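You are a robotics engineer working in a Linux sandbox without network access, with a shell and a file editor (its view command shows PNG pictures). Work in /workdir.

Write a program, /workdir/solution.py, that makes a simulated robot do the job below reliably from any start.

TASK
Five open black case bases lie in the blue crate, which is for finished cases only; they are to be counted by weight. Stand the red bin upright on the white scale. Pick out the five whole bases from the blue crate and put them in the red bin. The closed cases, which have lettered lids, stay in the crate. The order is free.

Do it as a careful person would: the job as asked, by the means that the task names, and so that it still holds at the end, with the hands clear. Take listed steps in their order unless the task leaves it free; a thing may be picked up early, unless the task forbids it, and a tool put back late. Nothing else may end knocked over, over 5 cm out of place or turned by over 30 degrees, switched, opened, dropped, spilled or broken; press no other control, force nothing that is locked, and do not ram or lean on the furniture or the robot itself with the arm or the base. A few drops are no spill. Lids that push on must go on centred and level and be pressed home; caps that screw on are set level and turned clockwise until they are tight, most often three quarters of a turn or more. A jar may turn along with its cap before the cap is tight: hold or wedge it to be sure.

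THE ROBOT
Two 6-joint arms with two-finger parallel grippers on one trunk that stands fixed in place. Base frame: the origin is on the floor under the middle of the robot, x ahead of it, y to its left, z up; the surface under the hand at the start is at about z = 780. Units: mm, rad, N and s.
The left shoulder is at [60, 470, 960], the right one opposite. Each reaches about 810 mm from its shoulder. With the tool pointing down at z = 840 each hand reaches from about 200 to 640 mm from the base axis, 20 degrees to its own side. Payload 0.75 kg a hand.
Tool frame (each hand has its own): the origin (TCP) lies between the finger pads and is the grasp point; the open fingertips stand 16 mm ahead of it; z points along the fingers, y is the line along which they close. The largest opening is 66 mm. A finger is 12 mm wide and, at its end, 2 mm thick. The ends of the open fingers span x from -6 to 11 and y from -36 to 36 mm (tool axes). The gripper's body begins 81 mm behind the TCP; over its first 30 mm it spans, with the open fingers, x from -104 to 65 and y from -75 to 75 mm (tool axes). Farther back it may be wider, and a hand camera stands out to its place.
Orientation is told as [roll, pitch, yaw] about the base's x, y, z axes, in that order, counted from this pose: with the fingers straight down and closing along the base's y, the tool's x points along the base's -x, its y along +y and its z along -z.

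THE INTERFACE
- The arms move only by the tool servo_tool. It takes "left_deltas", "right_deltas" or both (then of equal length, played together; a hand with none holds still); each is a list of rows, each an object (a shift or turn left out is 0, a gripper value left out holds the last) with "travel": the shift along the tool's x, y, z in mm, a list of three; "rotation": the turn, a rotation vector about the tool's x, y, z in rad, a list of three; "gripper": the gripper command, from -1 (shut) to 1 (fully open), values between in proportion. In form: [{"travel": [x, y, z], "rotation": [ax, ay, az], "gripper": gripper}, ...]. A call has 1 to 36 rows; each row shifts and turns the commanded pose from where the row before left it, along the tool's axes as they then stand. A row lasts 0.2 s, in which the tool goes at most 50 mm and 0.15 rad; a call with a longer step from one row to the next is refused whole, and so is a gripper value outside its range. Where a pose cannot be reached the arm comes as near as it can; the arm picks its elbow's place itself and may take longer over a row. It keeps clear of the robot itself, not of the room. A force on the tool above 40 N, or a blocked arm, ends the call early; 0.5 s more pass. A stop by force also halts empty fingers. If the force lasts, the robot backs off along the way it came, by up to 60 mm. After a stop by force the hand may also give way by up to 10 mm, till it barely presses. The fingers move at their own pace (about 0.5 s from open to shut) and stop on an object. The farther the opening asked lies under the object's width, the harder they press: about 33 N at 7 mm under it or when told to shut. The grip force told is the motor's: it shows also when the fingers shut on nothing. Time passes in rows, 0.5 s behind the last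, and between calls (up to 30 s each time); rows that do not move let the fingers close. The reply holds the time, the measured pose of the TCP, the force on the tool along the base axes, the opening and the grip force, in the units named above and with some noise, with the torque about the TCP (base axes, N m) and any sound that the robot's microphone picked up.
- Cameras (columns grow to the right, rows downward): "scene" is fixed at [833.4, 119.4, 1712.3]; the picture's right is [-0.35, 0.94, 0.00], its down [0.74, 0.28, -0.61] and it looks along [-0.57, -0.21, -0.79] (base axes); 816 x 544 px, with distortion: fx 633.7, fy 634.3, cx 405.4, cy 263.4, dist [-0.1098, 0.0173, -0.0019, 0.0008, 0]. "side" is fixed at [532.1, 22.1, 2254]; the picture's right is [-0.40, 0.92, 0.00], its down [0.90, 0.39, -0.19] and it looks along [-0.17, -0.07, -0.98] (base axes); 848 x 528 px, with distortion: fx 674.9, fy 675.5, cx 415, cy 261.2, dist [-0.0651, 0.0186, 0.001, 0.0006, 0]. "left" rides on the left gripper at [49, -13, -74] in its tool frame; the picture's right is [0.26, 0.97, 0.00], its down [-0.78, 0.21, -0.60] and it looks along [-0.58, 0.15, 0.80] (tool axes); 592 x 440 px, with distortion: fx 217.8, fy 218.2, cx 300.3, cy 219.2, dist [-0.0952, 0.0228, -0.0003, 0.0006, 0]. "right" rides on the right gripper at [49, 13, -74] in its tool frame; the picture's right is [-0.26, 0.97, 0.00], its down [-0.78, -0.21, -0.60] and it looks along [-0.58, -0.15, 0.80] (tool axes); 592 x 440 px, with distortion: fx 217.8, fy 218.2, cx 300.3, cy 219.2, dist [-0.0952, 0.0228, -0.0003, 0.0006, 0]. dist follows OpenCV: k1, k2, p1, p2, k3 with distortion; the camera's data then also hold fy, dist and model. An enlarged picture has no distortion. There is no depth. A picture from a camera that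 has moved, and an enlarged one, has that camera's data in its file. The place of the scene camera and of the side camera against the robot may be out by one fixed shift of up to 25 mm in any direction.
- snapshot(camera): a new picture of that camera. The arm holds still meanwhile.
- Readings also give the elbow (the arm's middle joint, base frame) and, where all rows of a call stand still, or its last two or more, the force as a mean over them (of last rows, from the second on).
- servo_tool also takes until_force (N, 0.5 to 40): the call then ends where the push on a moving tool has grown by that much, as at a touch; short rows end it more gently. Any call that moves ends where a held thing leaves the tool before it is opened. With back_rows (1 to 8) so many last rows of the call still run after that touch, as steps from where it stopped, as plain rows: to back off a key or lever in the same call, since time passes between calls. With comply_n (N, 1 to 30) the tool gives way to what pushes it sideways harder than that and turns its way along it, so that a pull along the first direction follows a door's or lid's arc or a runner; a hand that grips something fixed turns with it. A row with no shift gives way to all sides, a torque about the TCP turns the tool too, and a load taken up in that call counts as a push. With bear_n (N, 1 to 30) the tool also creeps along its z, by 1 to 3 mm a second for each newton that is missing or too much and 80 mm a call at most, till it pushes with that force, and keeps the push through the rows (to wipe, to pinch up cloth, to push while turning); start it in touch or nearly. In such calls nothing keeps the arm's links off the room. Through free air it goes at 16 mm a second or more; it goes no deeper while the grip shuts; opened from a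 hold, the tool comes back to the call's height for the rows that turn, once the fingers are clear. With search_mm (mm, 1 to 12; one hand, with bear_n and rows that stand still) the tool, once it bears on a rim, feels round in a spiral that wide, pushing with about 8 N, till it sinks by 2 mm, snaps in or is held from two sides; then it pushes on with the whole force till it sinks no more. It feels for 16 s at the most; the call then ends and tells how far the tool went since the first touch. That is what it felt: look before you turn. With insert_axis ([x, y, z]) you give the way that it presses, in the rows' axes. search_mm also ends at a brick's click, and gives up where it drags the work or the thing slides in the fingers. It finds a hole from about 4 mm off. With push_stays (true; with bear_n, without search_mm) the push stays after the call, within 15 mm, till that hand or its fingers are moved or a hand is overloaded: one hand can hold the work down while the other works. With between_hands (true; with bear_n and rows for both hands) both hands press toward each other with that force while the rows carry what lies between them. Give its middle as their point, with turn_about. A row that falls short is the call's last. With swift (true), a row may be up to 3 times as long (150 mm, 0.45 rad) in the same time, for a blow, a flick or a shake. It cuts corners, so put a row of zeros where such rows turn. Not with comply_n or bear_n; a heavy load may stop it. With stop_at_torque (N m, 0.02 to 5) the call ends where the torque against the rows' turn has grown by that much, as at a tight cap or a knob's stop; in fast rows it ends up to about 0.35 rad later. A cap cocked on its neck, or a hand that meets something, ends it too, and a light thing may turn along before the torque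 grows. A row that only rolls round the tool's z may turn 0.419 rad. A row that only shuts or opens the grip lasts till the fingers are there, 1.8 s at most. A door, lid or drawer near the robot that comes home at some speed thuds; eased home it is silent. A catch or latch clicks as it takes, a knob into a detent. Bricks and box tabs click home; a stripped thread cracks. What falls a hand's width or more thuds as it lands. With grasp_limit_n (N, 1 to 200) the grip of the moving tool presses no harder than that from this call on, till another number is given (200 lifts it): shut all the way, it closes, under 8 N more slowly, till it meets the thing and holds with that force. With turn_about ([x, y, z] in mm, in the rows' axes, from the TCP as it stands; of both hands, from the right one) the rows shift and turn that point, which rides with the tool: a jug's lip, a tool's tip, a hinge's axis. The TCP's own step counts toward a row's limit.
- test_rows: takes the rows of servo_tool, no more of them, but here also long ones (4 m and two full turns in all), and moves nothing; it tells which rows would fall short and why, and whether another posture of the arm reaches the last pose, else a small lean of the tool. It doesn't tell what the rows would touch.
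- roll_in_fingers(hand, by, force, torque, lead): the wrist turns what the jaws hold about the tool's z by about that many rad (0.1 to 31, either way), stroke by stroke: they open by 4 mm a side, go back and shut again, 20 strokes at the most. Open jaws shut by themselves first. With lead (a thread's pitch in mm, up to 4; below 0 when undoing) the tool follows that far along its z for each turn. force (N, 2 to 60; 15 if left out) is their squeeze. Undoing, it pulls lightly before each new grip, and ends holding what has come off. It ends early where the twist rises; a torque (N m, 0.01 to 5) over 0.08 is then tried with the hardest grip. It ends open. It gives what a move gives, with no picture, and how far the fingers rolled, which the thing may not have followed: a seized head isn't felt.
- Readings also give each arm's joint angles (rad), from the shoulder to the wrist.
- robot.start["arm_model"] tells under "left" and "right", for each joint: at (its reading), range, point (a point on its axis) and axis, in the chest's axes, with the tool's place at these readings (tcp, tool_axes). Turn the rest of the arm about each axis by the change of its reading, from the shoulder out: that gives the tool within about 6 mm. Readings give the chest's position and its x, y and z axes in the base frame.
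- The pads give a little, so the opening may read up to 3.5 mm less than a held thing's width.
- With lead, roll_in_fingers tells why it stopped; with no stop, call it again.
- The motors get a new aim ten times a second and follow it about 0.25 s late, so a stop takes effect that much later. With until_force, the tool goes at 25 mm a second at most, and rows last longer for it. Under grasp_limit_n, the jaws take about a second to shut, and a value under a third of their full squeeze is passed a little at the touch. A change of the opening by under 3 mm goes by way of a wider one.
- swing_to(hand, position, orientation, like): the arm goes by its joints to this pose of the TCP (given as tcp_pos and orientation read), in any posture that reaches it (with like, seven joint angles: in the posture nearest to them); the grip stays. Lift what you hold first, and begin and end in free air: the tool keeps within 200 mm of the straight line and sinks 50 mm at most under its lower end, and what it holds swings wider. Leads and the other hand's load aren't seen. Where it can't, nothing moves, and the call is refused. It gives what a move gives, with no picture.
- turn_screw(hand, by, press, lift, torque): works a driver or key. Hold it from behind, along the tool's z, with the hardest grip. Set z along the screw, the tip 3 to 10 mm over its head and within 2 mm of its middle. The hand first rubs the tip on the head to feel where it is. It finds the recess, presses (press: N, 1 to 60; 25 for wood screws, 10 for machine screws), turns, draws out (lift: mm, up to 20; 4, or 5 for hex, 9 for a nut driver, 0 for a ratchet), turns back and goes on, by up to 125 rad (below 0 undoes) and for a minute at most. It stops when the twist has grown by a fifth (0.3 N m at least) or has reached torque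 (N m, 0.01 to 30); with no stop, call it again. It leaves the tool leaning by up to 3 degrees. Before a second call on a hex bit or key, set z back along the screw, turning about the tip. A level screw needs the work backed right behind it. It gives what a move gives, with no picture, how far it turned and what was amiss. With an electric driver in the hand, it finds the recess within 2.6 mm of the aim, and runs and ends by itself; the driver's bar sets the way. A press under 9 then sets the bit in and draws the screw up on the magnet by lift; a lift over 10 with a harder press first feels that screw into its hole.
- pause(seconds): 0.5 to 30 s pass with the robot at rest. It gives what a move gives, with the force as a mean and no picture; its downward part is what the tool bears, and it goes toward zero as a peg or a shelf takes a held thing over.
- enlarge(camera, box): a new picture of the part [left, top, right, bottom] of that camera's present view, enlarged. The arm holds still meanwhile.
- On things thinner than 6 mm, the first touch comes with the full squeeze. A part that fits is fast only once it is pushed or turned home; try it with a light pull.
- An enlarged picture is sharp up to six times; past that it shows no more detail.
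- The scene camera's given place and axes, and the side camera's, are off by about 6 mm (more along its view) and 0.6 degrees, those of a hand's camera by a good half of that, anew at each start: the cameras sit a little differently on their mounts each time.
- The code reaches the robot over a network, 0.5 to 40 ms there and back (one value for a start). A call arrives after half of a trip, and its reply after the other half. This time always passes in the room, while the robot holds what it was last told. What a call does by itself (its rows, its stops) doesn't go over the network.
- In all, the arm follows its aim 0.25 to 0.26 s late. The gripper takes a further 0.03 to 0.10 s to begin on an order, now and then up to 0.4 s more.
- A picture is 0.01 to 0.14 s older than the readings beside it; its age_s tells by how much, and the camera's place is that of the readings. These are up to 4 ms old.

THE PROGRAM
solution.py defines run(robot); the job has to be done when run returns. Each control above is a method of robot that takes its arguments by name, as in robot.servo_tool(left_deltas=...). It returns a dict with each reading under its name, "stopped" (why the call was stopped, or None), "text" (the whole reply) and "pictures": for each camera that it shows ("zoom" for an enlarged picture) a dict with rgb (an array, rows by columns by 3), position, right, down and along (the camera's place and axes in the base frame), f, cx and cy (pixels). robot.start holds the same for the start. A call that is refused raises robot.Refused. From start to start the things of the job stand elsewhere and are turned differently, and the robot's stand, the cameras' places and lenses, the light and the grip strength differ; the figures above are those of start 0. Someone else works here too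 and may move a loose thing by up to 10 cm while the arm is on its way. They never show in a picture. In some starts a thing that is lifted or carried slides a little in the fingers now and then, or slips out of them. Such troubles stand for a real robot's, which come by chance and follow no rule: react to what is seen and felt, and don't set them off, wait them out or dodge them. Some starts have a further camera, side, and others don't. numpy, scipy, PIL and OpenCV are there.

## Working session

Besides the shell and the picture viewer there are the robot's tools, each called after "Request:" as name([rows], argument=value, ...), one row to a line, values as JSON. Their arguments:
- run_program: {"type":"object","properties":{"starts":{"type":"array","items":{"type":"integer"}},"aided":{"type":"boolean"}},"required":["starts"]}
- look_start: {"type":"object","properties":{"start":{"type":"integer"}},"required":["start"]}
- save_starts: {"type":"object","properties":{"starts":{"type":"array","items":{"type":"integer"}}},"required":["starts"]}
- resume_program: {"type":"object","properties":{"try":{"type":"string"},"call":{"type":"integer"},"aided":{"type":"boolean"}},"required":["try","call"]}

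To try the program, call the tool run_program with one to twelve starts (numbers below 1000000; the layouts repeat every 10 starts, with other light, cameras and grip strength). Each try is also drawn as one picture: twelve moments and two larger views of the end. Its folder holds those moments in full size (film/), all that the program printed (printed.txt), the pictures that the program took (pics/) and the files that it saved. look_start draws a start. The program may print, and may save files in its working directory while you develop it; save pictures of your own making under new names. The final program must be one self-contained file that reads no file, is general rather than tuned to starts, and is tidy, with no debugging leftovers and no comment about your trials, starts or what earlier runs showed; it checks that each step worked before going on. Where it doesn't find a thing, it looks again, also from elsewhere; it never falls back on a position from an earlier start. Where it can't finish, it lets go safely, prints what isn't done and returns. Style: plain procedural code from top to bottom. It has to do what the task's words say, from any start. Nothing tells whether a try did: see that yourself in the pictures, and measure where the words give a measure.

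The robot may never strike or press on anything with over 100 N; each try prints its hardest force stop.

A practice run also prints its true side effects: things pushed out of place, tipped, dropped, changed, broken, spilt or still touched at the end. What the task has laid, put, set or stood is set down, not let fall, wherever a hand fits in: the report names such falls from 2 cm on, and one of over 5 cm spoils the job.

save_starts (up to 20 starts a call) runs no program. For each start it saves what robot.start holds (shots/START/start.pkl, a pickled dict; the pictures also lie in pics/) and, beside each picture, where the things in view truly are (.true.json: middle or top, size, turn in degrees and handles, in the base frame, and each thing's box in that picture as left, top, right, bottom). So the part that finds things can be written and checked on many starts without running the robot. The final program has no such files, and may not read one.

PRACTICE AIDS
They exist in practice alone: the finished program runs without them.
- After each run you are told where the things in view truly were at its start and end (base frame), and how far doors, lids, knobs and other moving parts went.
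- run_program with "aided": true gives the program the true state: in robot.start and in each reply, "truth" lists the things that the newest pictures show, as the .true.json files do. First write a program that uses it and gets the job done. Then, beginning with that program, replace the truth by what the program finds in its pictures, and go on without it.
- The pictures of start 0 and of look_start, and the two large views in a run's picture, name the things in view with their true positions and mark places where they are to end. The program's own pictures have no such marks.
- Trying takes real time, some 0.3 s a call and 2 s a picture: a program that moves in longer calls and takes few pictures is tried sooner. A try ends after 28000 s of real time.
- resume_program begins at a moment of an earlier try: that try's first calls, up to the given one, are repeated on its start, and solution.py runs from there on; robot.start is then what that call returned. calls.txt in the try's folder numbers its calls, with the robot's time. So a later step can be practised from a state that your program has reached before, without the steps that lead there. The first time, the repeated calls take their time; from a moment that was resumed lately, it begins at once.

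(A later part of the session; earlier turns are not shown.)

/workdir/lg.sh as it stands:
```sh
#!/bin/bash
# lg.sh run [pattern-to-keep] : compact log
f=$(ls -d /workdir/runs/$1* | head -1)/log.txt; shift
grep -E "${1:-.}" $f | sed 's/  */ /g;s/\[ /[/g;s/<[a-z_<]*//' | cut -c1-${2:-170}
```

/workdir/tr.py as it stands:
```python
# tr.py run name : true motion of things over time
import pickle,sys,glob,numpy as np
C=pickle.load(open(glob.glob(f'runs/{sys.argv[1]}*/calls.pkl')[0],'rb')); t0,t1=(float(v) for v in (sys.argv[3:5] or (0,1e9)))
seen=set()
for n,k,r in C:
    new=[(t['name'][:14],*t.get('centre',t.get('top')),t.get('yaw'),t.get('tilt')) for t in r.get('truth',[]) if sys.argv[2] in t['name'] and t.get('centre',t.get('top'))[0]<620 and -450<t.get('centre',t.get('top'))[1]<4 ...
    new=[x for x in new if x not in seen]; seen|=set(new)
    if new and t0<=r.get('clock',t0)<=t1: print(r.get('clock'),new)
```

Request:
run_program(starts=[3,4], aided=true)

```text
start 3: the program ran to its end; ended at 626 s after 335 calls; force stops 0; side effects: none; picture: runs/014_start3/film.png
truly, at the start (base frame, mm): parts bin middle [372.0, -381.0, 842.0], turned -1.0 degrees; scale pan top [420.0, -92.0, 798.0], turned 0.0 degrees; case base middle [525.0, 90.0, 803.0], turned 0.0 degrees; case base middle [390.0, 209.0, 803.0], turned 0.0 degrees; case base middle [395.0, 90.0, 803.0], turned 0.0 degrees; case base middle [526.0, 211.0, 828.0], turned 3.0 degrees; case base middle [392.0, 308.0, 804.0], turned 3.0 degrees; scale middle [420.0, -110.0, 789.0], turned 0.0 degrees; finished case crate middle [460.0, 200.0, 865.0], turned -90.0 degrees; scale tare button middle [475.0, -196.0, 799.0], slid to -0.0 (shut 0.0, open 2.0); ribbed case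 lid middle [516.0, 221.0, 806.0], turned 2.0 degrees; card case middle [516.0, 221.0, 803.0], turned 2.0 degrees; ribbed case lid middle [516.0, 314.0, 831.0], turned 1.0 degrees; card case middle [516.0, 314.0, 829.0], turned 1.0 degrees; ribbed case lid middle [517.0, 315.0, 806.0], turned -1.0 degrees
truly, at the end (base frame, mm): parts bin middle [398.0, -85.0, 860.0], turned -90.0 degrees; scale pan top [420.0, -92.0, 798.0], turned 0.0 degrees; case base middle [362.0, -85.0, 858.0], turned 88.0 degrees; case base middle [362.0, -89.0, 836.0], turned -90.0 degrees; case base middle [361.0, -88.0, 881.0], turned 90.0 degrees; case base middle [362.0, -86.0, 813.0], turned 89.0 degrees; case base middle [363.0, -86.0, 903.0], turned 91.0 degrees; finished case crate middle [460.0, 200.0, 865.0], turned -90.0 degrees; ribbed case lid middle [521.0, 316.0, 832.0], turned 0.0 degrees; card case middle [521.0, 316.0, 829.0], turned 0.0 degrees; parts bin middle [430.0, 550.0, 842.0], turned -87.0 degrees; ribbed case lid middle [517.0, 315.0, 807.0], turned -1.0 degrees; scale tare button middle [475.0, -196.0, 799.0], slid to -0.0 (shut 0.0, open 2.0); card case middle [517.0, 315.0, 803.0], turned -2.0 degrees; ribbed case lid middle [518.0, 221.0, 806.0], turned 2.0 degrees; scale middle [420.0, -110.0, 789.0], turned 0.0 degrees
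truly, parts that move: scale tare button slides from 0 (shut) to 2 (open) mm: -0 at the start, -0 to -0 on the way, -0 at the end
73 Looking again, since the bin has been moved
626 5 bases lie in the bin.

start 4: the program ran to its end; ended at 815 s after 424 calls; force stops 2, the hardest at 46 N; side effects: none; picture: runs/014_start4/film.png
truly, at the start (base frame, mm): parts bin middle [361.0, -402.0, 842.0], turned 12.0 degrees; scale pan top [370.0, -92.0, 798.0], turned 0.0 degrees; case base middle [475.0, 90.0, 803.0], turned 0.0 degrees; case base middle [340.0, 209.0, 803.0], turned 0.0 degrees; case base middle [345.0, 90.0, 803.0], turned 0.0 degrees; case base middle [476.0, 211.0, 828.0], turned 3.0 degrees; case base middle [342.0, 308.0, 804.0], turned 3.0 degrees; finished case crate middle [410.0, 200.0, 865.0], turned -90.0 degrees; scale middle [370.0, -110.0, 789.0], turned 0.0 degrees; scale tare button middle [425.0, -196.0, 799.0], slid to -0.0 (shut 0.0, open 2.0); ribbed case lid middle [466.0, 221.0, 806.0], turned 2.0 degrees; ribbed case lid middle [466.0, 314.0, 831.0], turned 1.0 degrees; card case middle [466.0, 221.0, 803.0], turned 2.0 degrees; card case middle [466.0, 314.0, 829.0], turned 1.0 degrees; ribbed case lid middle [467.0, 315.0, 806.0], turned -1.0 degrees; card case middle [466.0, 315.0, 804.0], turned -1.0 degrees
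truly, at the end (base frame, mm): parts bin middle [349.0, -85.0, 860.0], turned -89.0 degrees; scale pan top [370.0, -92.0, 798.0], turned 0.0 degrees; case base middle [315.0, -83.0, 813.0], turned 90.0 degrees; case base middle [314.0, -86.0, 858.0], turned -90.0 degrees; case base middle [312.0, -82.0, 903.0], turned 91.0 degrees; case base middle [315.0, -86.0, 836.0], turned 90.0 degrees; case base middle [316.0, -84.0, 881.0], turned -89.0 degrees; finished case crate middle [410.0, 200.0, 865.0], turned -90.0 degrees; ribbed case lid middle [474.0, 326.0, 832.0], turned -1.0 degrees; card case middle [474.0, 326.0, 829.0], turned -1.0 degrees; ribbed case lid middle [467.0, 315.0, 807.0], turned 0.0 degrees; scale tare button middle [425.0, -196.0, 799.0], slid to -0.0 (shut 0.0, open 2.0); card case middle [467.0, 315.0, 803.0], turned 0.0 degrees; parts bin middle [380.0, 550.0, 842.0], turned -87.0 degrees; ribbed case lid middle [474.0, 218.0, 806.0], turned 1.0 degrees; scale middle [370.0, -110.0, 789.0], turned 0.0 degrees
truly, parts that move: scale tare button slides from 0 (shut) to 2 (open) mm: -0 at the start, -0 to -0 on the way, -0 at the end
409 STOP stopped in row 4 (left hand): the force on the tool passed its limit at 40 N (the readings are from after the stop); the commanded pose is now the measured one
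409 Looking again, since the left arm stopped: stopped in row 4 (left hand): the force on the tool passed its limit at 40 N (the readings are from after the stop); the commanded pose is now the measured one
518 STOP stopped in row 3 (left hand): the force on the tool passed its limit at 46 N (the readings are from after the stop); the commanded pose is now the measured one
518 Looking again, since the left arm stopped: stopped in row 3 (left hand): the force on the tool passed its limit at 46 N (the readings are from after the stop); the commanded pose is now the measured one
815 4 bases lie in the bin.
```

```bash
cd /workdir; ./lg.sh 014_start4 | awk '$1>385 && $1<412 || $1>503 && $1<522' | cut -c1-150; ./lg.sh 014_start4 'CHOOSE|open left 0|clear|find_bases look|fit_base|SOUND'; python3 tr.py 014_start4 "card case"
```

```text
 389 mv l bring_base [279. 69. 1023.] d142 err [-0.4 -0.4 3.2 -0.4 -0.6 0.1] F [10. -17. 4.] q3 1.64
 391 mv l bring_base [279. -101. 1013.] d170 err [-1.8 0.9 0.9 0.2 -0.4 -0.3] F [-11. 30. -10.] q3 0.75
 392 pic 59 left check_hold | base 48/52 d[-0.1 0.2 -0.7 -0.2 0.8 0.3] at[316.5 -85.2 991.7 -89.3 14.1] TE[1.2 0.9 -1.2] t15
 392 pic 59 left bring_base | bin 49/50 d[0.8 -1.3 0.5 -0. -0.1 -0.1] at[352.7 -85.9 798.1 -89.2 0. ] TE[-0.1 1.5 -1.5] t0
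 392 over 126 cost 0.2 base [-2.1 -35.4 191.2 -0. 13.5]
 394 mv l settle [279. -100. 1013.] d1 err [-1.4 -1.6 0.7 0.2 -0.6 -0.3] F [-10. 26. -8.] q3 0.73
 394 over 110 cost 0.2 base [-0.9 -35.3 173.8 -0. 12.4]
 396 mv l settle [278. -102. 993.] d20 err [1.3 -0.2 -0.8 0.1 0.4 0.2] F [-9. 28. -9.] q3 0.73
 396 over 70 cost 0.2 base [-0.7 -35.1 128.6 -0. 8.3]
 399 mv l settle [279. -103. 949.] d44 err [-2.1 -1.5 -4.1 0.4 -0. 0.1] F [-13. 33. -6.] q3 0.73
 399 over 35 cost 0.2 base [-0.2 -35.2 90. -0. 5.4]
 401 mv l settle [280. -105. 911.] d34 err [0.6 -1.6 -3.3 -0.1 -0. -0.3] F [-4. 9. 2.] q3 0.73
 402 pic 60 left check_hold | base 51/52 d[-0.3 0.2 -0.1 -0.2 0.2 0.4] at[318.5 -87.6 884.3 -89. 5.1] TE[0.1 0.5 -2.3] t6
 402 over 14 cost 0.3 base [-0.2 -35.2 66.7 -0. 3.7]
 404 mv l settle [280. -105. 888.] d19 err [0.9 -0.5 -3.2 -0.2 0.2 -0.3] F [-2. 2. 4.] q3 0.73
 404 over 0 cost 0.7 base [-0.3 -35.1 51.1 -0. 2.4]
 406 mv l settle [280. -105. 873.] d12 err [0.9 -1. -0.3 -0.1 -0. -0. ] F [-11. 29. 1.] q3 0.70
 408 open left 20.0 19.9 0.0
 409 PRINT STOP stopped in row 4 (left hand): the force on the tool passed its limit at 40 N (the readings are from after the stop); the commanded pos
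 409 mv l bring_base [280. -105. 911.] d36 err [2.2 -1.4 -29.3 1.6 1.2 -0.2] F [-13. 32. -3.] q3 0.71
 409 PRINT Looking again, since the left arm stopped: stopped in row 4 (left hand): the force on the tool passed its limit at 40 N (the readings are f
 411 open left 20.0 19.9 0.2
 507 open left 20.0 19.9 0.0
 509 mv l grip_base [454. 259. 995.] d53 err [1.7 0.2 -1.4 -0. 0.4 -0. ] F [-22. 10. -8.] q3 1.08
 511 mv l grip_base [454. 259. 895.] d98 err [0.6 0.9 -1.4 -0.1 0.2 -0. ] F [5. -1. 6.] q3 1.32
 513 mv l settle [454. 259. 847.] d47 err [1.1 -1. -0.6 0.2 0.3 -0.3] F [5. -2. 7.] q3 1.37
 514 pic 77 left grip_base | base 56/93 d[0.7 2.2 5.7 0. 0.9 -0.8] at[478.9 222.8 794.9 -179.7 0.9] TE[133. -82.5 0.8] t1
 516 mv l settle [453. 259. 840.] d5 err [-0.5 0.5 -2.9 -0.1 0.4 -0.4] F [17. -7. -1.] q3 1.40
 517 mv l settle [453. 259. 819.] d18 err [1.1 -1.1 13.8 -0.6 -0.6 -0.3] F [6. -1. 27.] q3 1.41
 518 PRINT STOP stopped in row 3 (left hand): the force on the tool passed its limit at 46 N (the readings are from after the stop); the commanded pos
 518 mv l settle [453. 259. 819.] d14 err [2.5 -2.4 14. -0.9 -1.2 -0.2] F [-2. 0. 1.] q3 1.41
 518 PRINT Looking again, since the left arm stopped: stopped in row 3 (left hand): the force on the tool passed its limit at 46 N (the readings are f
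 520 open left 20.0 19.4 0.1
 6 open left 0 0.0 25.5
 125 pics [30] find_bases look_into_bin 0
 154 CHOOSE 2.4 [61.8 -106.8 13.3 0.4 3.4 -179.9] grasp [27. -36.7 7. ] [0. -14.9 -0. ]
 206 SOUND ['heard: pop']
 207 clear [4. 0. 0.]
 208 open left 0 1.1 32.2
 260 pic 46 fit_base look_into_bin [317.4 -85.5 803. -90.4 1.6] 1.00 TE[-1. 0.3 -0.8] t0
 260 CHOOSE 1.0 [66.7 11.7 30.5 1.1 0.2 -177.1] grasp [27. -36.7 7. ] [0. -14.9 -0. ]
 294 clear [0. 0. 0.]
 296 open left 0 1.0 31.9
 346 pic 54 fit_base look_into_bin [317.6 -87. 825.3 -90.5 1.7] 0.98 TE[-0.8 0.9 -1.5] t0
 346 CHOOSE 3.0 [-67.8 10.1 8. 0.5 -0.1 0.6] grasp [20. -36.7 7. ] [0. -8. -0.]
 374 clear [3. 0. 0.]
 375 open left 0 0.9 32.5
 432 pic 66 fit_base look_into_bin None
 432 pics [66] find_bases look_into_bin 1
 466 CHOOSE 2.1 [60.8 23.2 20.5 -3.9 16.3 -179.1] grasp [27. -36.7 7. ] [0. -14.9 -0. ]
 541 pic 83 fit_base look_into_bin [317.3 -87.6 847.2 -90.6 1.6] 1.00 TE[0.3 1.3 -0.6] t0
 569 CHOOSE 2.4 [-66.3 108.6 13.3 1.6 -0.9 2.8] grasp [27. -36.7 7. ] [0. -14.9 -0. ]
 627 clear [1. 0. 0.]
 629 open left 0 1.1 31.6
 682 pic 99 fit_base look_into_bin [321.3 -85.1 867.5 -88.8 0.5] 0.81 TE[1. 1.3 -3.4] t0
 682 CHOOSE 0.8 [-62. -108.9 8.8 2.8 1. -179.4] grasp [0. -36.7 7. ] [0. -21.8 -0. ]
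 713 clear [0. 0. 0.]
 714 open left 0 1.0 31.8
 756 pic 107 fit_base look_into_bin [317.9 -83.4 889.4 -88.8 0.1] 0.73 TE[1.4 0.9 -3.8] t0
0.0 [('card case', 466.0, 221.0, 803.0, 2.0, 0), ('card case', 466.0, 314.0, 829.0, 1.0, 0), ('card case', 466.0, 315.0, 804.0, -1.0, 0)]
206.2 [('card case', 466.0, 314.0, 830.0, 1.0, 1), ('card case', 466.0, 315.0, 803.0, -1.0, 0)]
375.4 [('card case', 468.0, 221.0, 803.0, 2.0, 0)]
376.6 [('card case', 470.0, 221.0, 803.0, 1.0, 0)]
378.8 [('card case', 471.0, 221.0, 803.0, 1.0, 0)]
512.9 [('card case', 467.0, 320.0, 830.0, 0.0, 1)]
514.2 [('card case', 467.0, 321.0, 830.0, 0.0, 1)]
515.6 [('card case', 466.0, 323.0, 830.0, -1.0, 1)]
517.0 [('card case', 472.0, 220.0, 803.0, 1.0, 0), ('card case', 466.0, 325.0, 830.0, -1.0, 1)]
518.4 [('card case', 475.0, 219.0, 803.0, 1.0, 0)]
519.7 [('card case', 475.0, 218.0, 803.0, 1.0, 0)]
522.1 [('card case', 474.0, 218.0, 803.0, 1.0, 0)]
629.6 [('card case', 466.0, 324.0, 830.0, -1.0, 1)]
631.8 [('card case', 474.0, 326.0, 829.0, -1.0, 0), ('card case', 467.0, 315.0, 803.0, 0.0, 0)]
```

```bash
cd /workdir && ./lg.sh 014_start3 | awk '$1>55 && $1<76' | cut -c1-190;  ./lg.sh 014_start3 'CHOOSE|open left 0|clear|over |SOUND' | cut -c1-90 | head -24; python3 tr.py 014_start3 "parts bin" 0 80
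```

```text
 58 open right 66 66.0 0.0
 63 mv r aim [378. -387. 1120.] d224 err [0.8 -0.1 0.5 1.1 -0.4 0.1] F [12. 5. 5.] q3 1.49
 64 pic 14 right find_in | bin 137/179 d[0.3 -2.1 3.8 0.1 -0.2 -1.1] at[369.1 -388.1 780.3 -1.1 0. ] TE[-8. -0.9 -1.8] t0
 67 mv r aim [440. -381. 999.] d133 err [-2. -0.3 -0.5 0.2 0.6 0.2] F [2. 2. 6.] q3 1.62
 69 pic 15 right sight | crate 382/422 d[-3.3 -0.4 1.8 0.1 -0.1 -0.1] | scale 127/127 d[-4.1 -0.3 0.7 0.1 -0. -0.1] | bin 89/101 d[1.4 -2.3 -0.1 0.1 -0. -0.1] at[372.2 -3
 72 mv r settle [443. -381. 937.] d60 err [0.6 -2.2 0.8 -0.3 0.1 0.3] F [2. 0. 6.] q3 1.76
 73 pic 16 right sight | bin NO 0/73
 73 pic 17 scene confirm | bin NO 4/416
 73 pic 18 side confirm | bin NO 0/381
 73 PRINT Looking again, since the bin has been moved
 6 open left 0 0.0 26.0
 179 CHOOSE 10.1 [66.6 10.6 33.1 1.2 -0.2 -177. ] grasp [27. -36.7 7. ] [-0. -14.9 -0. ]
 234 clear [-1. 0. 0.]
 235 SOUND ['heard: pop']
 235 open left 0 1.1 33.3
 242 over 170 cost 0.1 base [-1.1 -35.5 194.2 0. 16.4]
 252 over 170 cost 0.1 base [-2.2 -35.2 192.8 0. 14.8]
 255 over 110 cost 0.1 base [-0.7 -35.2 125.8 0. 9.4]
 258 over 70 cost 0.1 base [-0.2 -35.2 82. 0. 6.4]
 261 over 35 cost 1.2 base [0.5 -35.5 44. 0. 3.9]
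 264 over 14 cost 4.8 base [0.2 -34.6 21.4 0. 3.8]
 266 over 0 cost 9.0 base [0.2 -34.4 5.7 0. 1.4]
 287 CHOOSE 7.3 [-70.3 9.1 9.9 -0.2 1.8 0.5] grasp [27. -36.7 7. ] [0. -14.9 -0. ]
 320 clear [3. 0. 0.]
 322 open left 0 1.2 32.8
 330 over 148 cost 0.2 base [-1.1 -35.4 194.8 0. 16.8]
 339 over 148 cost 0.2 base [-0.9 -35.3 195.1 0. 17. ]
 341 over 110 cost 0.2 base [-0.7 -35.3 152. 0. 13. ]
 344 over 70 cost 0.2 base [-0.8 -35.2 107.3 0. 8.8]
 346 over 35 cost 0.4 base [-0.7 -35.6 69.2 0. 6.4]
 349 over 14 cost 1.4 base [0. -34.4 45.5 0. 4.4]
 351 over 0 cost 4.4 base [0.3 -35. 30.1 0. 4. ]
 370 CHOOSE 12.9 [65.5 -110.9 7.4 2.4 -0.1 -179.2] grasp [20. -36.7 7. ] [-0. -8. -0.]
 409 clear [5. -2. 0.]
0.0 [('parts bin', 372.0, -381.0, 842.0, -1.0, 0)]
71.7 [('parts bin', 389.0, -440.0, 842.0, -1.0, 0)]
```

```bash
cd /workdir && ls && wc -l src/*.py && cat build.sh
```

```text
build.sh
dbg.py
e1.pkl
e1.py
e2.py
e3.py
e4.py
e5.pkl
e5.py
e6.py
e7.py
ed.py
fig.py
fitbin.py
fr1.py
fr2.py
gam.py
lg.sh
mont.py
off.py
ov.py
pics
runs
shots
sol.py
solution.py
src
start0
summ.py
t1.py
t2.py
t3.py
t4.py
t5.py
t6.py
t7.py
t8.py
t9.py
tr.py
v
xlib.py
  152 src/a_geometry.py
  144 src/b_model.py
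  199 src/c_vision.py
   78 src/d_bases.py
  126 src/e_moves.py
  113 src/f_plan.py
  359 src/g_task.py
 1171 total
#!/bin/bash
cd /workdir; cat src/[a-z]_*.py > sol.py; if [ -n "$1" ]; then cat sol.py "$@" > solution.py; else cp sol.py solution.py; fi
```

```bash
cd /workdir && cat src/a_geometry.py src/b_model.py src/c_vision.py
```

```text
"""Stand the red bin on the scale and move the five open case bases from the crate into it.

Lengths are in mm, angles in rad, poses are 4x4 matrices in the base frame.  The arms' readings
are some degrees off, so every picture also corrects a model of their errors, and all moves are
made with the corrected poses.
"""
import itertools

import cv2
import numpy as np
from scipy.ndimage import map_coordinates
from scipy.optimize import minimize
from scipy.spatial import ConvexHull
from scipy.spatial.transform import Rotation

TABLE = 780.0
SAFE = TABLE + 215
REACH = 588.0
PINCH_OPENING, PINCH_HEIGHT, HELD_WIDTH = 20.0, 7.0, 0.35
JOINTS = [0, 1, 3, 4, 5, 6]
PLAY = np.radians([0.12, 0.95, 0.35, 0.15, 0.2, 0.2])
DOWN = np.diag([-1.0, 1.0, -1.0])
S = {}


class Trouble(Exception):
    """A step that could not be done."""


# ---------------------------------------------------------------- geometry

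def frame(position=(0, 0, 0), turn=(0, 0, 0)):
    T = np.eye(4)
    T[:3, :3] = cv2.Rodrigues(np.array(turn, float))[0]
    T[:3, 3] = position
    return T


def flat(x, y, z, yaw):
    return frame((x, y, z), (0, 0, yaw))


def inverse(T):
    return np.linalg.inv(T)


def carry(T, points):
    return np.asarray(points, float) @ T[:3, :3].T + T[:3, 3]


def turn_of(T):
    return Rotation.from_matrix(T[:3, :3]).as_rotvec()


def yaw_of(T):
    return np.arctan2(T[1, 0] - T[0, 1], T[0, 0] + T[1, 1])


def tilt_of(T):
    return np.arccos(np.clip(T[2, 2], -1, 1))


def wrap(angle):
    return (angle + np.pi) % (2 * np.pi) - np.pi


def corners(xs, ys, zs):
    return np.array(list(itertools.product(xs, ys, zs)), float)


def ring(half_x, half_y, z, radius, steps=2):
    """The corner points of a level rectangle with rounded corners."""
    arc = np.linspace(0, np.pi / 2, steps)
    quarter = np.c_[half_x - radius * (1 - np.cos(arc)), half_y - radius * (1 - np.sin(arc)), np.full(steps, z)]
    return np.concatenate([quarter * sign for sign in corners((1, -1), (1, -1), (1,))])


def solid(*points):
    """The convex hull of the points: its corners, its planes, and its edges with their two planes."""
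    points = np.concatenate(points)
    hull = ConvexHull(points)
    planes, plane_of = np.unique(hull.equations.round(5) + 0.0, axis=0, return_inverse=True)
    plane_of = plane_of.ravel()
    edges = [[*np.delete(hull.simplices[i], k), plane_of[i], plane_of[j]]
             for i, near in enumerate(hull.neighbors) for k, j in enumerate(near) if plane_of[i] < plane_of[j]]
    return {'points': points, 'planes': planes, 'edges': np.array(edges)}


def along_edges(part, edges, spacing):
    """Evenly spread points on these edges of a solid, with the edges' directions."""
    points, ways = [np.zeros((0, 3))], [np.zeros((0, 3))]
    for a, b in part['points'][edges[:, :2]]:
        length = np.linalg.norm(b - a)
        count = max(1, round(length / spacing))
        points.append(a + np.outer((np.arange(count) + 0.5) / count, b - a))
        ways.append(np.tile((b - a) / length, (count, 1)))
    return np.concatenate(points), np.concatenate(ways)


def first_hit(parts, eye, points):
    """At what share of the way from the eye to each point the ray first meets one of the solids."""
    first = np.full(len(points), np.inf)
    for part in parts:
        slope = (points - eye) @ part['planes'][:, :3].T + 1e-9
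        share = -(part['planes'] @ [*eye, 1]) / slope
        enter = np.where(slope < 0, share, 0).max(1)
        leave = np.where(slope > 0, share, np.inf).min(1)
        first = np.where(enter < leave, np.minimum(first, enter), first)
    return first


def gaps(parts, points):
    """Each point's distance from the nearest of the solids; below zero inside one."""
    return np.min([(points @ part['planes'][:, :3].T + part['planes'][:, 3]).max(1) for part in parts], axis=0)


# ---------------------------------------------------------------- shapes, each about the middle of its underside

CRATE_FLOOR, CRATE_TOP = 12.0, 170.0
SCALE_TOP = 18.0
PAN, TARE = np.array([0, 18, SCALE_TOP]), np.array([55, -86, SCALE_TOP])
BIN_FLOOR, BIN_TOP, STACK = 4.0, 125.0, -35.0
BASE_HEIGHT = 22.0
RIM = np.array([59.0, 36.7])

CRATE_HULL = np.r_[ring(149, 198.5, 0, 9), ring(151.3, 200.7, 168, 9)]
SHAPES = {
    'crate': [solid(corners((-140, 140), (-190, 190), (0, CRATE_FLOOR)))]
    + [solid(CRATE_HULL[sign * CRATE_HULL[:, 0] > 0], corners((sign * 138,), (-189, 189), (0, 168))) for sign in (1, -1)]
    + [solid(CRATE_HULL[sign * CRATE_HULL[:, 1] > 0], corners((-139, 139), (sign * 188,), (0, 168))) for sign in (1, -1)],
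    'scale': [solid(ring(84.3, 108.9, 17.2, 18.5, 4), ring(84.3, 108.9, 13, 18.5, 4))],
    # The bin's low front is at its -y end.
    'bin': [solid(corners((-71, 71), (-111, 112.5), (0, 6))),
            solid(corners((-71, 71), (-111, -108), (0,)), corners((-69, 69), (-116.5, -113.5), (69,))),
            solid(corners((-71, 71), (109.5, 112.5), (0,)), corners((-75, 75), (112, 117), (127,)))]
    + [solid(corners((sign * 67, sign * 71), (-111, 112.5), (0,)), corners((sign * 67, sign * 75), (-117.7, 117), (127,)))
       for sign in (1, -1)],
    'base': [solid(corners((-62.5, 62.5), (-40, 40), (0,)), corners((-60, 60), (-37.5, 37.5), (BASE_HEIGHT,)))],
}


def finger_shape(opening):
    """The wedges of the two fingers, in the tool frame."""
    wedge = np.r_[corners((-2.2, 7.8), (0, 1.55), (16,)), corners((-21.5, 22.3), (4.5, 22.7), (-47,))]
    return [solid((wedge + [0, opening / 2, 0]) * [1, sign, 1]) for sign in (1, -1)]


def knuckle_shape(opening):
    """The thick upper parts of the two fingers, in the tool frame."""
    return [solid((corners((-24, 26), (2, 55), (-42, -60)) + [0, opening / 2, 0]) * [1, sign, 1]) for sign in (1, -1)]


# ---------------------------------------------------------------- what is known: arms' errors and things' poses

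def begin(robot):
    """Set up the estimate: a vector of small errors with its covariance."""
    arm = [0.03] * 6 + [0.001, 0.002, 0.003, 0.01, 0.015, 0.001] + [0.003] * 6 + [3.0, 3.0, 5.0] + [0.005] * 3
    fixed = [12.0] * 3 + [0.008] * 3
    spreads = {'left': arm, 'right': arm, 'scene': fixed, 'side': fixed, **{thing: [1.0] * 6 for thing in SHAPES}}
    ends = np.cumsum([len(spread) for spread in spreads.values()])
    S.clear()
    S.update(robot=robot, places={}, arms={}, mounts={}, play={}, failed=[], errors=np.zeros(ends[-1]),
             covariance=np.diag(np.concatenate(list(spreads.values())) ** 2),
             slots={name: np.arange(end - len(spread), end) for (name, spread), end in zip(spreads.items(), ends)})
    take_readings(robot.start)
    for hand in ('left', 'right'):
        S['mounts'][hand] = inverse(S['arms'][hand]['tool']) @ given_place(robot.start['pictures'][hand])


def given_place(picture):
    T = frame(picture['position'])
    T[:3, :3] = Rotation.from_matrix(np.c_[picture['right'], picture['down'], picture['along']]).as_matrix()
    return T


def turn_joints(arm, angles):
    """The arm as it stands when its joints have turned on by these angles."""
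    T = np.eye(4)
    axes, points = [], []
    for axis, point, angle in zip(arm['axes'], arm['points'], angles):
        axes.append(T[:3, :3] @ axis)
        points.append(carry(T, point))
        step = frame(point, axis * angle)
        step[:3, 3] -= step[:3, :3] @ point
        T = T @ step
    return {'axes': np.array(axes), 'points': np.array(points), 'tool': T @ arm['tool'], 'angles': arm['angles'] + angles}


def take_readings(reply):
    """Note where the arms read now. The small part of their errors that depends on the posture fades as they move."""
    S['reply'] = reply
    for hand in ('left', 'right'):
        model = S['robot'].start['arm_model'][hand]
        axes = np.array(model['axis'])[JOINTS]
        home = {'axes': axes / np.linalg.norm(axes, axis=1)[:, None], 'tool': np.eye(4), 'angles': np.array(model['at'])[JOINTS],
                'points': np.array(model['point'])[JOINTS] + reply['chest position']}
        arm = turn_joints(home, np.array(reply[hand + '_joint angles'])[JOINTS] - home['angles'])
        arm['tool'] = frame(reply[hand + '_tcp_pos'])
        arm['tool'][:3, :3] = Rotation.from_euler('xyz', reply[hand + '_orientation']).as_matrix() @ DOWN
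        fading = np.exp(-np.linalg.norm(arm['angles'] - S['arms'].get(hand, arm)['angles']) / 0.6)
        local = S['slots'][hand][12:18]
        S['errors'][local] *= fading
        S['covariance'][local] *= fading
        S['covariance'][:, local] *= fading
        S['covariance'][local, local] += 0.003 ** 2 * (1 - fading ** 2)
        S['arms'][hand] = arm


def joint_errors(hand, arm, errors):
    """By how much the joints differ from their readings: an offset, a sag under the links' weight and a local part."""
    at = arm['points']
    weights = np.array([7.7, 3.1, 4.0, 1.2, 5.9]) / 1000
    centres = np.array([0.3 * at[1] + 0.7 * at[2], (at[2] + at[3]) / 2, 0.4 * at[3] + 0.6 * at[4], (at[4] + at[5]) / 2,
                        carry(arm['tool'], (-24, 0, -95))])
    levers = np.array([weights[max(0, j - 1):] @ (centres[max(0, j - 1):] - at[j]) for j in range(6)])
    torques = levers[:, 0] * arm['axes'][:, 1] - levers[:, 1] * arm['axes'][:, 0]
    own = errors[S['slots'][hand]]
    return own[:6] + (own[6:12] + [0, 0.003, 0.003, 0, 0, 0]) * torques + own[12:18]


def pose(name, errors=None):
    """The best estimate of the true pose of a hand's tool or of a thing."""
    errors = S['errors'] if errors is None else errors
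    if name in S['arms']:
        return turn_joints(S['arms'][name], joint_errors(name, S['arms'][name], errors))['tool']
    own = errors[S['slots'][name]]
    holder, place = S['places'][name]
    return (pose(holder, errors) @ place if holder else place) @ frame(own[:3], own[3:])


def camera_pose(picture, errors=None):
    errors = S['errors'] if errors is None else errors
    camera = picture['camera']
    if 'place' in picture:
        return picture['place']
    own = errors[S['slots'][camera][-6:]]
    place = pose(camera, errors) @ S['mounts'][camera] if camera in S['arms'] else given_place(picture)
    return place @ frame(own[:3], own[3:])


def kept(picture):
    """A hand's picture that stays of use when the arm has moved on."""
    return {**picture, 'place': camera_pose(picture), 'fingers': view_of(picture, picture['camera'])}


def suppose(thing, T, shift, yaw, lift=1.0, tilt=0.002, holder=None):
    """Take the thing to be at T give or take so much, riding with the holder if there is one."""
    slot = S['slots'][thing]
    S['places'][thing] = (holder, inverse(pose(holder)) @ T if holder else T)
    S['errors'][slot] = 0
    S['covariance'][slot] = 0
    S['covariance'][:, slot] = 0
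    S['covariance'][slot, slot] = np.array([shift, shift, lift, tilt, tilt, yaw]) ** 2


def unsettle(thing, spreads):
    """Allow that the thing has moved by about so much along and about its own axes."""
    S['covariance'][S['slots'][thing], S['slots'][thing]] += np.square(spreads)


def project(picture, view, points):
    """The pixels of points, given the pose of their frame in the camera's frame."""
    seen = carry(view, points)
    return seen[:, :2] / np.maximum(seen[:, 2:], 1.0) * picture['f'] + [picture['cx'], picture['cy']]


def view_of(picture, name, errors=None):
    if name == picture['camera'] and 'fingers' in picture:
        return picture['fingers']
    return inverse(camera_pose(picture, errors)) @ pose(name, errors)


def fit_marks(marks, prior):
    """Correct the estimate so that the things' edge points fall on the lines where the pictures show them."""
    names = {mark['name'] for mark in marks} | {mark['picture']['camera'] for mark in marks if 'place' not in mark['picture']}
    names |= {S['places'][name][0] for name in names if name in S['places']} - {None}
    active = np.concatenate([S['slots'][name] for name in sorted(names)])
    noise = np.concatenate([mark['noise'] for mark in marks])
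    tolerance = min(mark['radius'] for mark in marks if mark['count']) / 3
    stiffness = np.linalg.inv(prior['covariance'])

    def misses(errors):
        return np.concatenate([((project(mark['picture'], view_of(mark['picture'], mark['name'], errors), mark['points']) - mark['pixels'])
                                * mark['normals']).sum(1) for mark in marks])

    miss = misses(S['errors'])
    slopes = np.zeros((len(miss), len(S['errors'])))
    for index in active:
        slopes[:, index] = (misses(S['errors'] + 1e-5 * (np.arange(len(S['errors'])) == index)) - miss) / 1e-5
    for _ in range(4):
        weights = 1 / (1 + (miss / tolerance) ** 2) / noise ** 2
        S['covariance'] = np.linalg.inv(stiffness + slopes.T @ (weights[:, None] * slopes))
        S['errors'] = S['errors'] - S['covariance'] @ (slopes.T @ (weights * miss) + stiffness @ (S['errors'] - prior['errors']))
        miss = misses(S['errors'])


# ---------------------------------------------------------------- pictures

def look(camera, points=None):
    """An undistorted picture, enlarged on the points if any are given."""
    if camera in S['arms']:
        take_readings(S['robot'].pause(seconds=0.8))
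    whole = {**S['robot'].start['pictures'][camera], 'camera': camera}
    size = np.array(whole['rgb'].shape[1::-1])
    low, high = np.zeros(2), size
    if points is not None:
        seen = carry(inverse(camera_pose(whole)), points)
        rays = np.c_[np.clip(seen[:, :2] / np.maximum(seen[:, 2:], 1.0), -1.5, 1.5), np.ones(len(seen))]
        lens = np.array([[whole['f'], 0, whole['cx']], [0, whole['f'], whole['cy']], [0, 0, 1]])
        pixels = cv2.projectPoints(rays, np.zeros(3), np.zeros(3), lens, np.array(whole.get('dist', [0] * 5), float))[0][:, 0]
        low = np.clip(pixels.min(0), 0, size - 80)
        high = np.clip(pixels.max(0), low + 80, size)
    reply = S['robot'].enlarge(camera=camera, box=[int(v) for v in (*low, *high)])
    return {**reply['pictures']['zoom'], 'camera': camera, 'opening': S['reply'].get(camera + '_grip_width')}


def around(thing, margin):
    """The corners of a box round the thing."""
    points = np.concatenate([part['points'] for part in SHAPES[thing]])
    return carry(pose(thing), corners(*zip(points.min(0) - [margin, margin, 0], points.max(0) + [margin, margin, 0])))


def colour(picture, name):
    """For each pixel, how well it matches the colour of the crate, the bin or the scale, from 0 to 1."""
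    rgb = cv2.GaussianBlur(picture['rgb'].astype(np.float32), (0, 0), 0.7)
    r, g, b = rgb.transpose(2, 0, 1)
    if name == 'crate':
        return np.clip((b - 0.6 * r - 0.4 * g - 4) / 42, 0, 1)
    if name == 'bin':
        return np.clip(((r - np.maximum(g, b)) / (r + 25) - 0.15) / 0.25, 0, 1)
    return np.clip((rgb.min(2) / np.percentile(rgb.min(2), 99) - 0.55) / 0.35, 0, 1)


def hidden(picture, name, points):
    """Which of the points, given in a thing's frame, lie outside the picture or behind something else that is known."""
    view = view_of(picture, name)
    pixels = project(picture, view, points)
    result = (carry(view, points)[:, 2] < 30) | (pixels < 2).any(1) | (pixels > np.array(picture['rgb'].shape[1::-1]) - 3).any(1)
    others = {thing: SHAPES[thing] for thing in S['places'] if thing != name}
    if picture['camera'] in S['arms']:
        others[picture['camera']] = knuckle_shape(picture['opening']) + ([] if name in S['arms'] else finger_shape(picture['opening']))
    for other, parts in others.items():
        back = inverse(view_of(picture, other))
        padded = [{'planes': part['planes'] - [0, 0, 0, 2]} for part in parts]
        result |= first_hit(padded, back[:3, 3], carry(back @ view, points)) < 0.96
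    return result


def outline(picture, name):
    """Points on the outline of a thing or of a hand's fingers, and the outward direction at each."""
    eye = inverse(view_of(picture, name))[:3, 3]
    parts = finger_shape(picture['opening']) if name in S['arms'] else SHAPES[name]
    found = []
    for part in parts:
        facing = part['planes'] @ [*eye, 1] > 0
        rim = part['edges'][facing[part['edges'][:, 2]] != facing[part['edges'][:, 3]]]
        points, ways = along_edges(part, rim, 0.7 if name in S['arms'] else 4.0)
        out = np.cross(ways, points - eye)
        out *= (np.sign(((points - part['points'].mean(0)) * out).sum(1)) / np.linalg.norm(out, axis=1))[:, None]
        keep = np.isinf(first_hit(parts, eye, points + 0.5 * out)) & ((points[:, 2] > -8) | (name not in S['arms']))
        found.append(np.c_[points, ways, out][keep])
    return np.split(np.concatenate(found), 3, axis=1)


def rim_points():
    """Points along the middle of a base's rim, and the rim's direction at each."""
    ends = np.c_[np.array([[1, 1], [-1, 1], [-1, -1], [1, -1]]) * RIM, np.full(4, BASE_HEIGHT)]
    return along_edges({'points': ends}, np.array([[0, 1], [1, 2], [2, 3], [3, 0]]), 2.0)


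def rim_line(picture, name):
    """Points on the upper edges of the wall faces that a picture shows of a base, and the direction away from the face."""
    points, ways = rim_points()
    sight = points - inverse(view_of(picture, name))[:3, 3]
    across = np.cross(ways, [0, 0, 1])
    slant = (across * sight).sum(1) / np.linalg.norm(sight, axis=1)
    away = across * np.sign(slant)[:, None]
    keep = abs(slant) > 0.05
    return (points - 0.7 * away)[keep], ways[keep], away[keep]


def brightness(picture, blend=np.mean):
    return np.log(cv2.GaussianBlur(blend(np.float32(picture['rgb']), axis=2), (0, 0), 0.7) + 10)


def find_marks(picture, name, reach):
    """Look across each edge of the thing, up to reach mm to both sides, for where the picture shows that edge."""
    points, ways, out = (rim_line if name == 'base' else outline)(picture, name)
    keep = ~hidden(picture, name, points)
    points, ways, out = points[keep], ways[keep], out[keep]
    view = view_of(picture, name)
    pixels = project(picture, view, points)
    normals = (project(picture, view, points + 0.1 * ways) - pixels) @ [[0, 1], [-1, 0]]
    normals *= (np.sign(((project(picture, view, points + 0.1 * out) - pixels) * normals).sum(1))
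                / (np.linalg.norm(normals, axis=1) + 1e-9))[:, None]
    per_mm = picture['f'] / carry(view, points)[:, 2]
    radius = np.clip(reach * per_mm, 3, 60)[:, None]
    steps = np.arange(64, -64.1, -0.5)
    steps = steps[abs(steps) <= radius.max(initial=3) + 4]
    samples = (pixels[:, None] + steps[:, None] * normals[:, None]).T[::-1]
    if name == 'base' or name in S['arms']:
        profile = map_coordinates(brightness(picture, np.mean if name == 'base' else np.max), samples, order=1, mode='nearest').T
        strength = (profile[:, 3:-9] - profile[:, 9:-3]) * 1.5
    else:
        profile = map_coordinates(colour(picture, name), samples, order=1, mode='nearest').T
        profile = np.maximum.accumulate(profile * (abs(steps) <= radius + 4), axis=1)
        strength = (profile[:, 12:] - profile[:, :-12]) * 0.5 + (profile[:, 8:-4] - profile[:, 4:-8]) * 0.5
    steps = steps[6:-6]
    strength = np.clip(strength, 0, 1.5) * (abs(steps) <= radius)
    best = (strength * (1 - 0.3 * abs(steps) / radius)).argmax(1)
    peak = strength[np.arange(len(best)), best]
    weights = np.clip(strength - 0.5 * peak[:, None], 0, None) * (abs(steps - steps[best, None]) < 3)
    offsets = (weights * steps).sum(1) / (weights.sum(1) + 1e-9)
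    good = peak > 0.35
    noise = np.hypot(1.5, per_mm * {'left': 0.2, 'right': 0.2, 'base': 1.0}.get(name, 4.0))
    return {'picture': picture, 'name': name, 'points': points[good], 'pixels': (pixels + offsets[:, None] * normals)[good], 'normals': normals[good],
            'noise': noise[good], 'close': (good & (abs(offsets) < np.maximum(1.5, 1.5 * per_mm))).sum(), 'count': len(points),
            'radius': np.median(radius) if len(radius) else 3}


def observe(pictures, reaches, need=0.5):
    """Fit things to pictures, each thing searched for up to so many mm from where it is supposed to be.

    A thing counts only if enough of its edges are found. The names of those that count are returned."""
    prior = {'errors': S['errors'].copy(), 'covariance': S['covariance'].copy()}
    for shrink in (1, 0.7, 0.4, 0.2, 0.1, 0.05):
        marks = [find_marks(picture, name, max(reach * shrink, min(reach, 2))) for name, reach in reaches.items() for picture in pictures]
        if sum(len(mark['points']) for mark in marks) > 10:
            fit_marks(marks, prior)
    seen = {}
    for name, reach in reaches.items():
        close, count = edges_found(pictures, name)
        if close > max(20, need * count):
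            seen[name] = reach
    if len(seen) == len(reaches):
        return list(seen)
    S.update(prior)
    return observe(pictures, seen, need) if seen else []


def edges_found(pictures, name):
    """How many of a thing's edge points the pictures show in their places, and how many they should show."""
    return np.sum([(mark['close'], mark['count']) for mark in (find_marks(picture, name, 2) for picture in pictures)], axis=0)


def from_above(picture, image, z, low, high, cell):
    """The image as it lies on the level plane at height z, between two corners; rows run along y, columns along x."""
    lens = np.array([[picture['f'], 0, picture['cx']], [0, picture['f'], picture['cy']], [0, 0, 1]])
    plane = np.array([[cell, 0, low[0]], [0, cell, low[1]], [0, 0, z], [0, 0, 1]])
    size = tuple(int(v) for v in (np.array(high) - low) / cell)
    return cv2.warpPerspective(np.float32(image), lens @ inverse(camera_pose(picture))[:3] @ plane, size,
                               flags=cv2.INTER_LINEAR | cv2.WARP_INVERSE_MAP)


def covered(picture, names):
    """The pixels that these known things, and the fingers in a hand's picture, may cover."""
    mask = np.zeros(picture['rgb'].shape[:2], np.uint8)
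    shapes = {name: SHAPES[name] for name in names if name in S['places']}
    if picture['camera'] in S['arms']:
        shapes[picture['camera']] = finger_shape(picture['opening']) + knuckle_shape(picture['opening'])
    for name, parts in shapes.items():
        for part in parts:
            pixels = np.clip(project(picture, view_of(picture, name), part['points']), -20000, 20000)
            cv2.fillConvexPoly(mask, cv2.convexHull(np.int32(pixels)), 1)
    return mask > 0


def search(picture, thing, z, centre, half):
    """The upright pose near the centre in which the thing's shape best covers its colour, and a score of up to 1."""
    cell, size = 4.0, 150
    match = colour(picture, thing)
    evidence = np.where(match > 0.5, 1.0, np.where(picture['rgb'].max(2) < 50, 0.0, -1.0))
    evidence[covered(picture, ['crate'] if thing != 'crate' else []) & (match <= 0.5)] = 0
    level = z + max(part['points'][:, 2].max() for part in SHAPES[thing]) * 0.6
    low = np.array(centre) - half - size * cell / 2
    evidence = from_above(picture, evidence, level, low, 2 * np.array(centre) - low, cell)
    eye = camera_pose(picture)[:3, 3]
    best = (0.0, flat(*centre, z, 0))
    for _ in range(3):
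        spot = best[1][:2, 3]
        tries = []
        for yaw in np.arange(0, 2 * np.pi if thing == 'bin' else np.pi, np.pi / 24):
            template = np.zeros((size, size), np.float32)
            for part in SHAPES[thing]:
                rays = carry(flat(*spot, z, yaw), part['points']) - eye
                shadow = (eye + rays * (level - eye[2]) / rays[:, 2:])[:, :2]
                cv2.fillConvexPoly(template, cv2.convexHull(np.int32((shadow - spot) / cell + size / 2 + 0.5)), 1)
            wider = cv2.dilate(template, np.ones((11, 11)))
            scores = cv2.matchTemplate(evidence, 2 * template - wider, cv2.TM_CCORR)
            _, score, _, where = cv2.minMaxLoc(scores)
            tries.append((score / wider.sum(), flat(*(low + (np.array(where) + size / 2) * cell), z, yaw)))
        best = max(tries, key=lambda one: one[0])
    return best[1], best[0]
```

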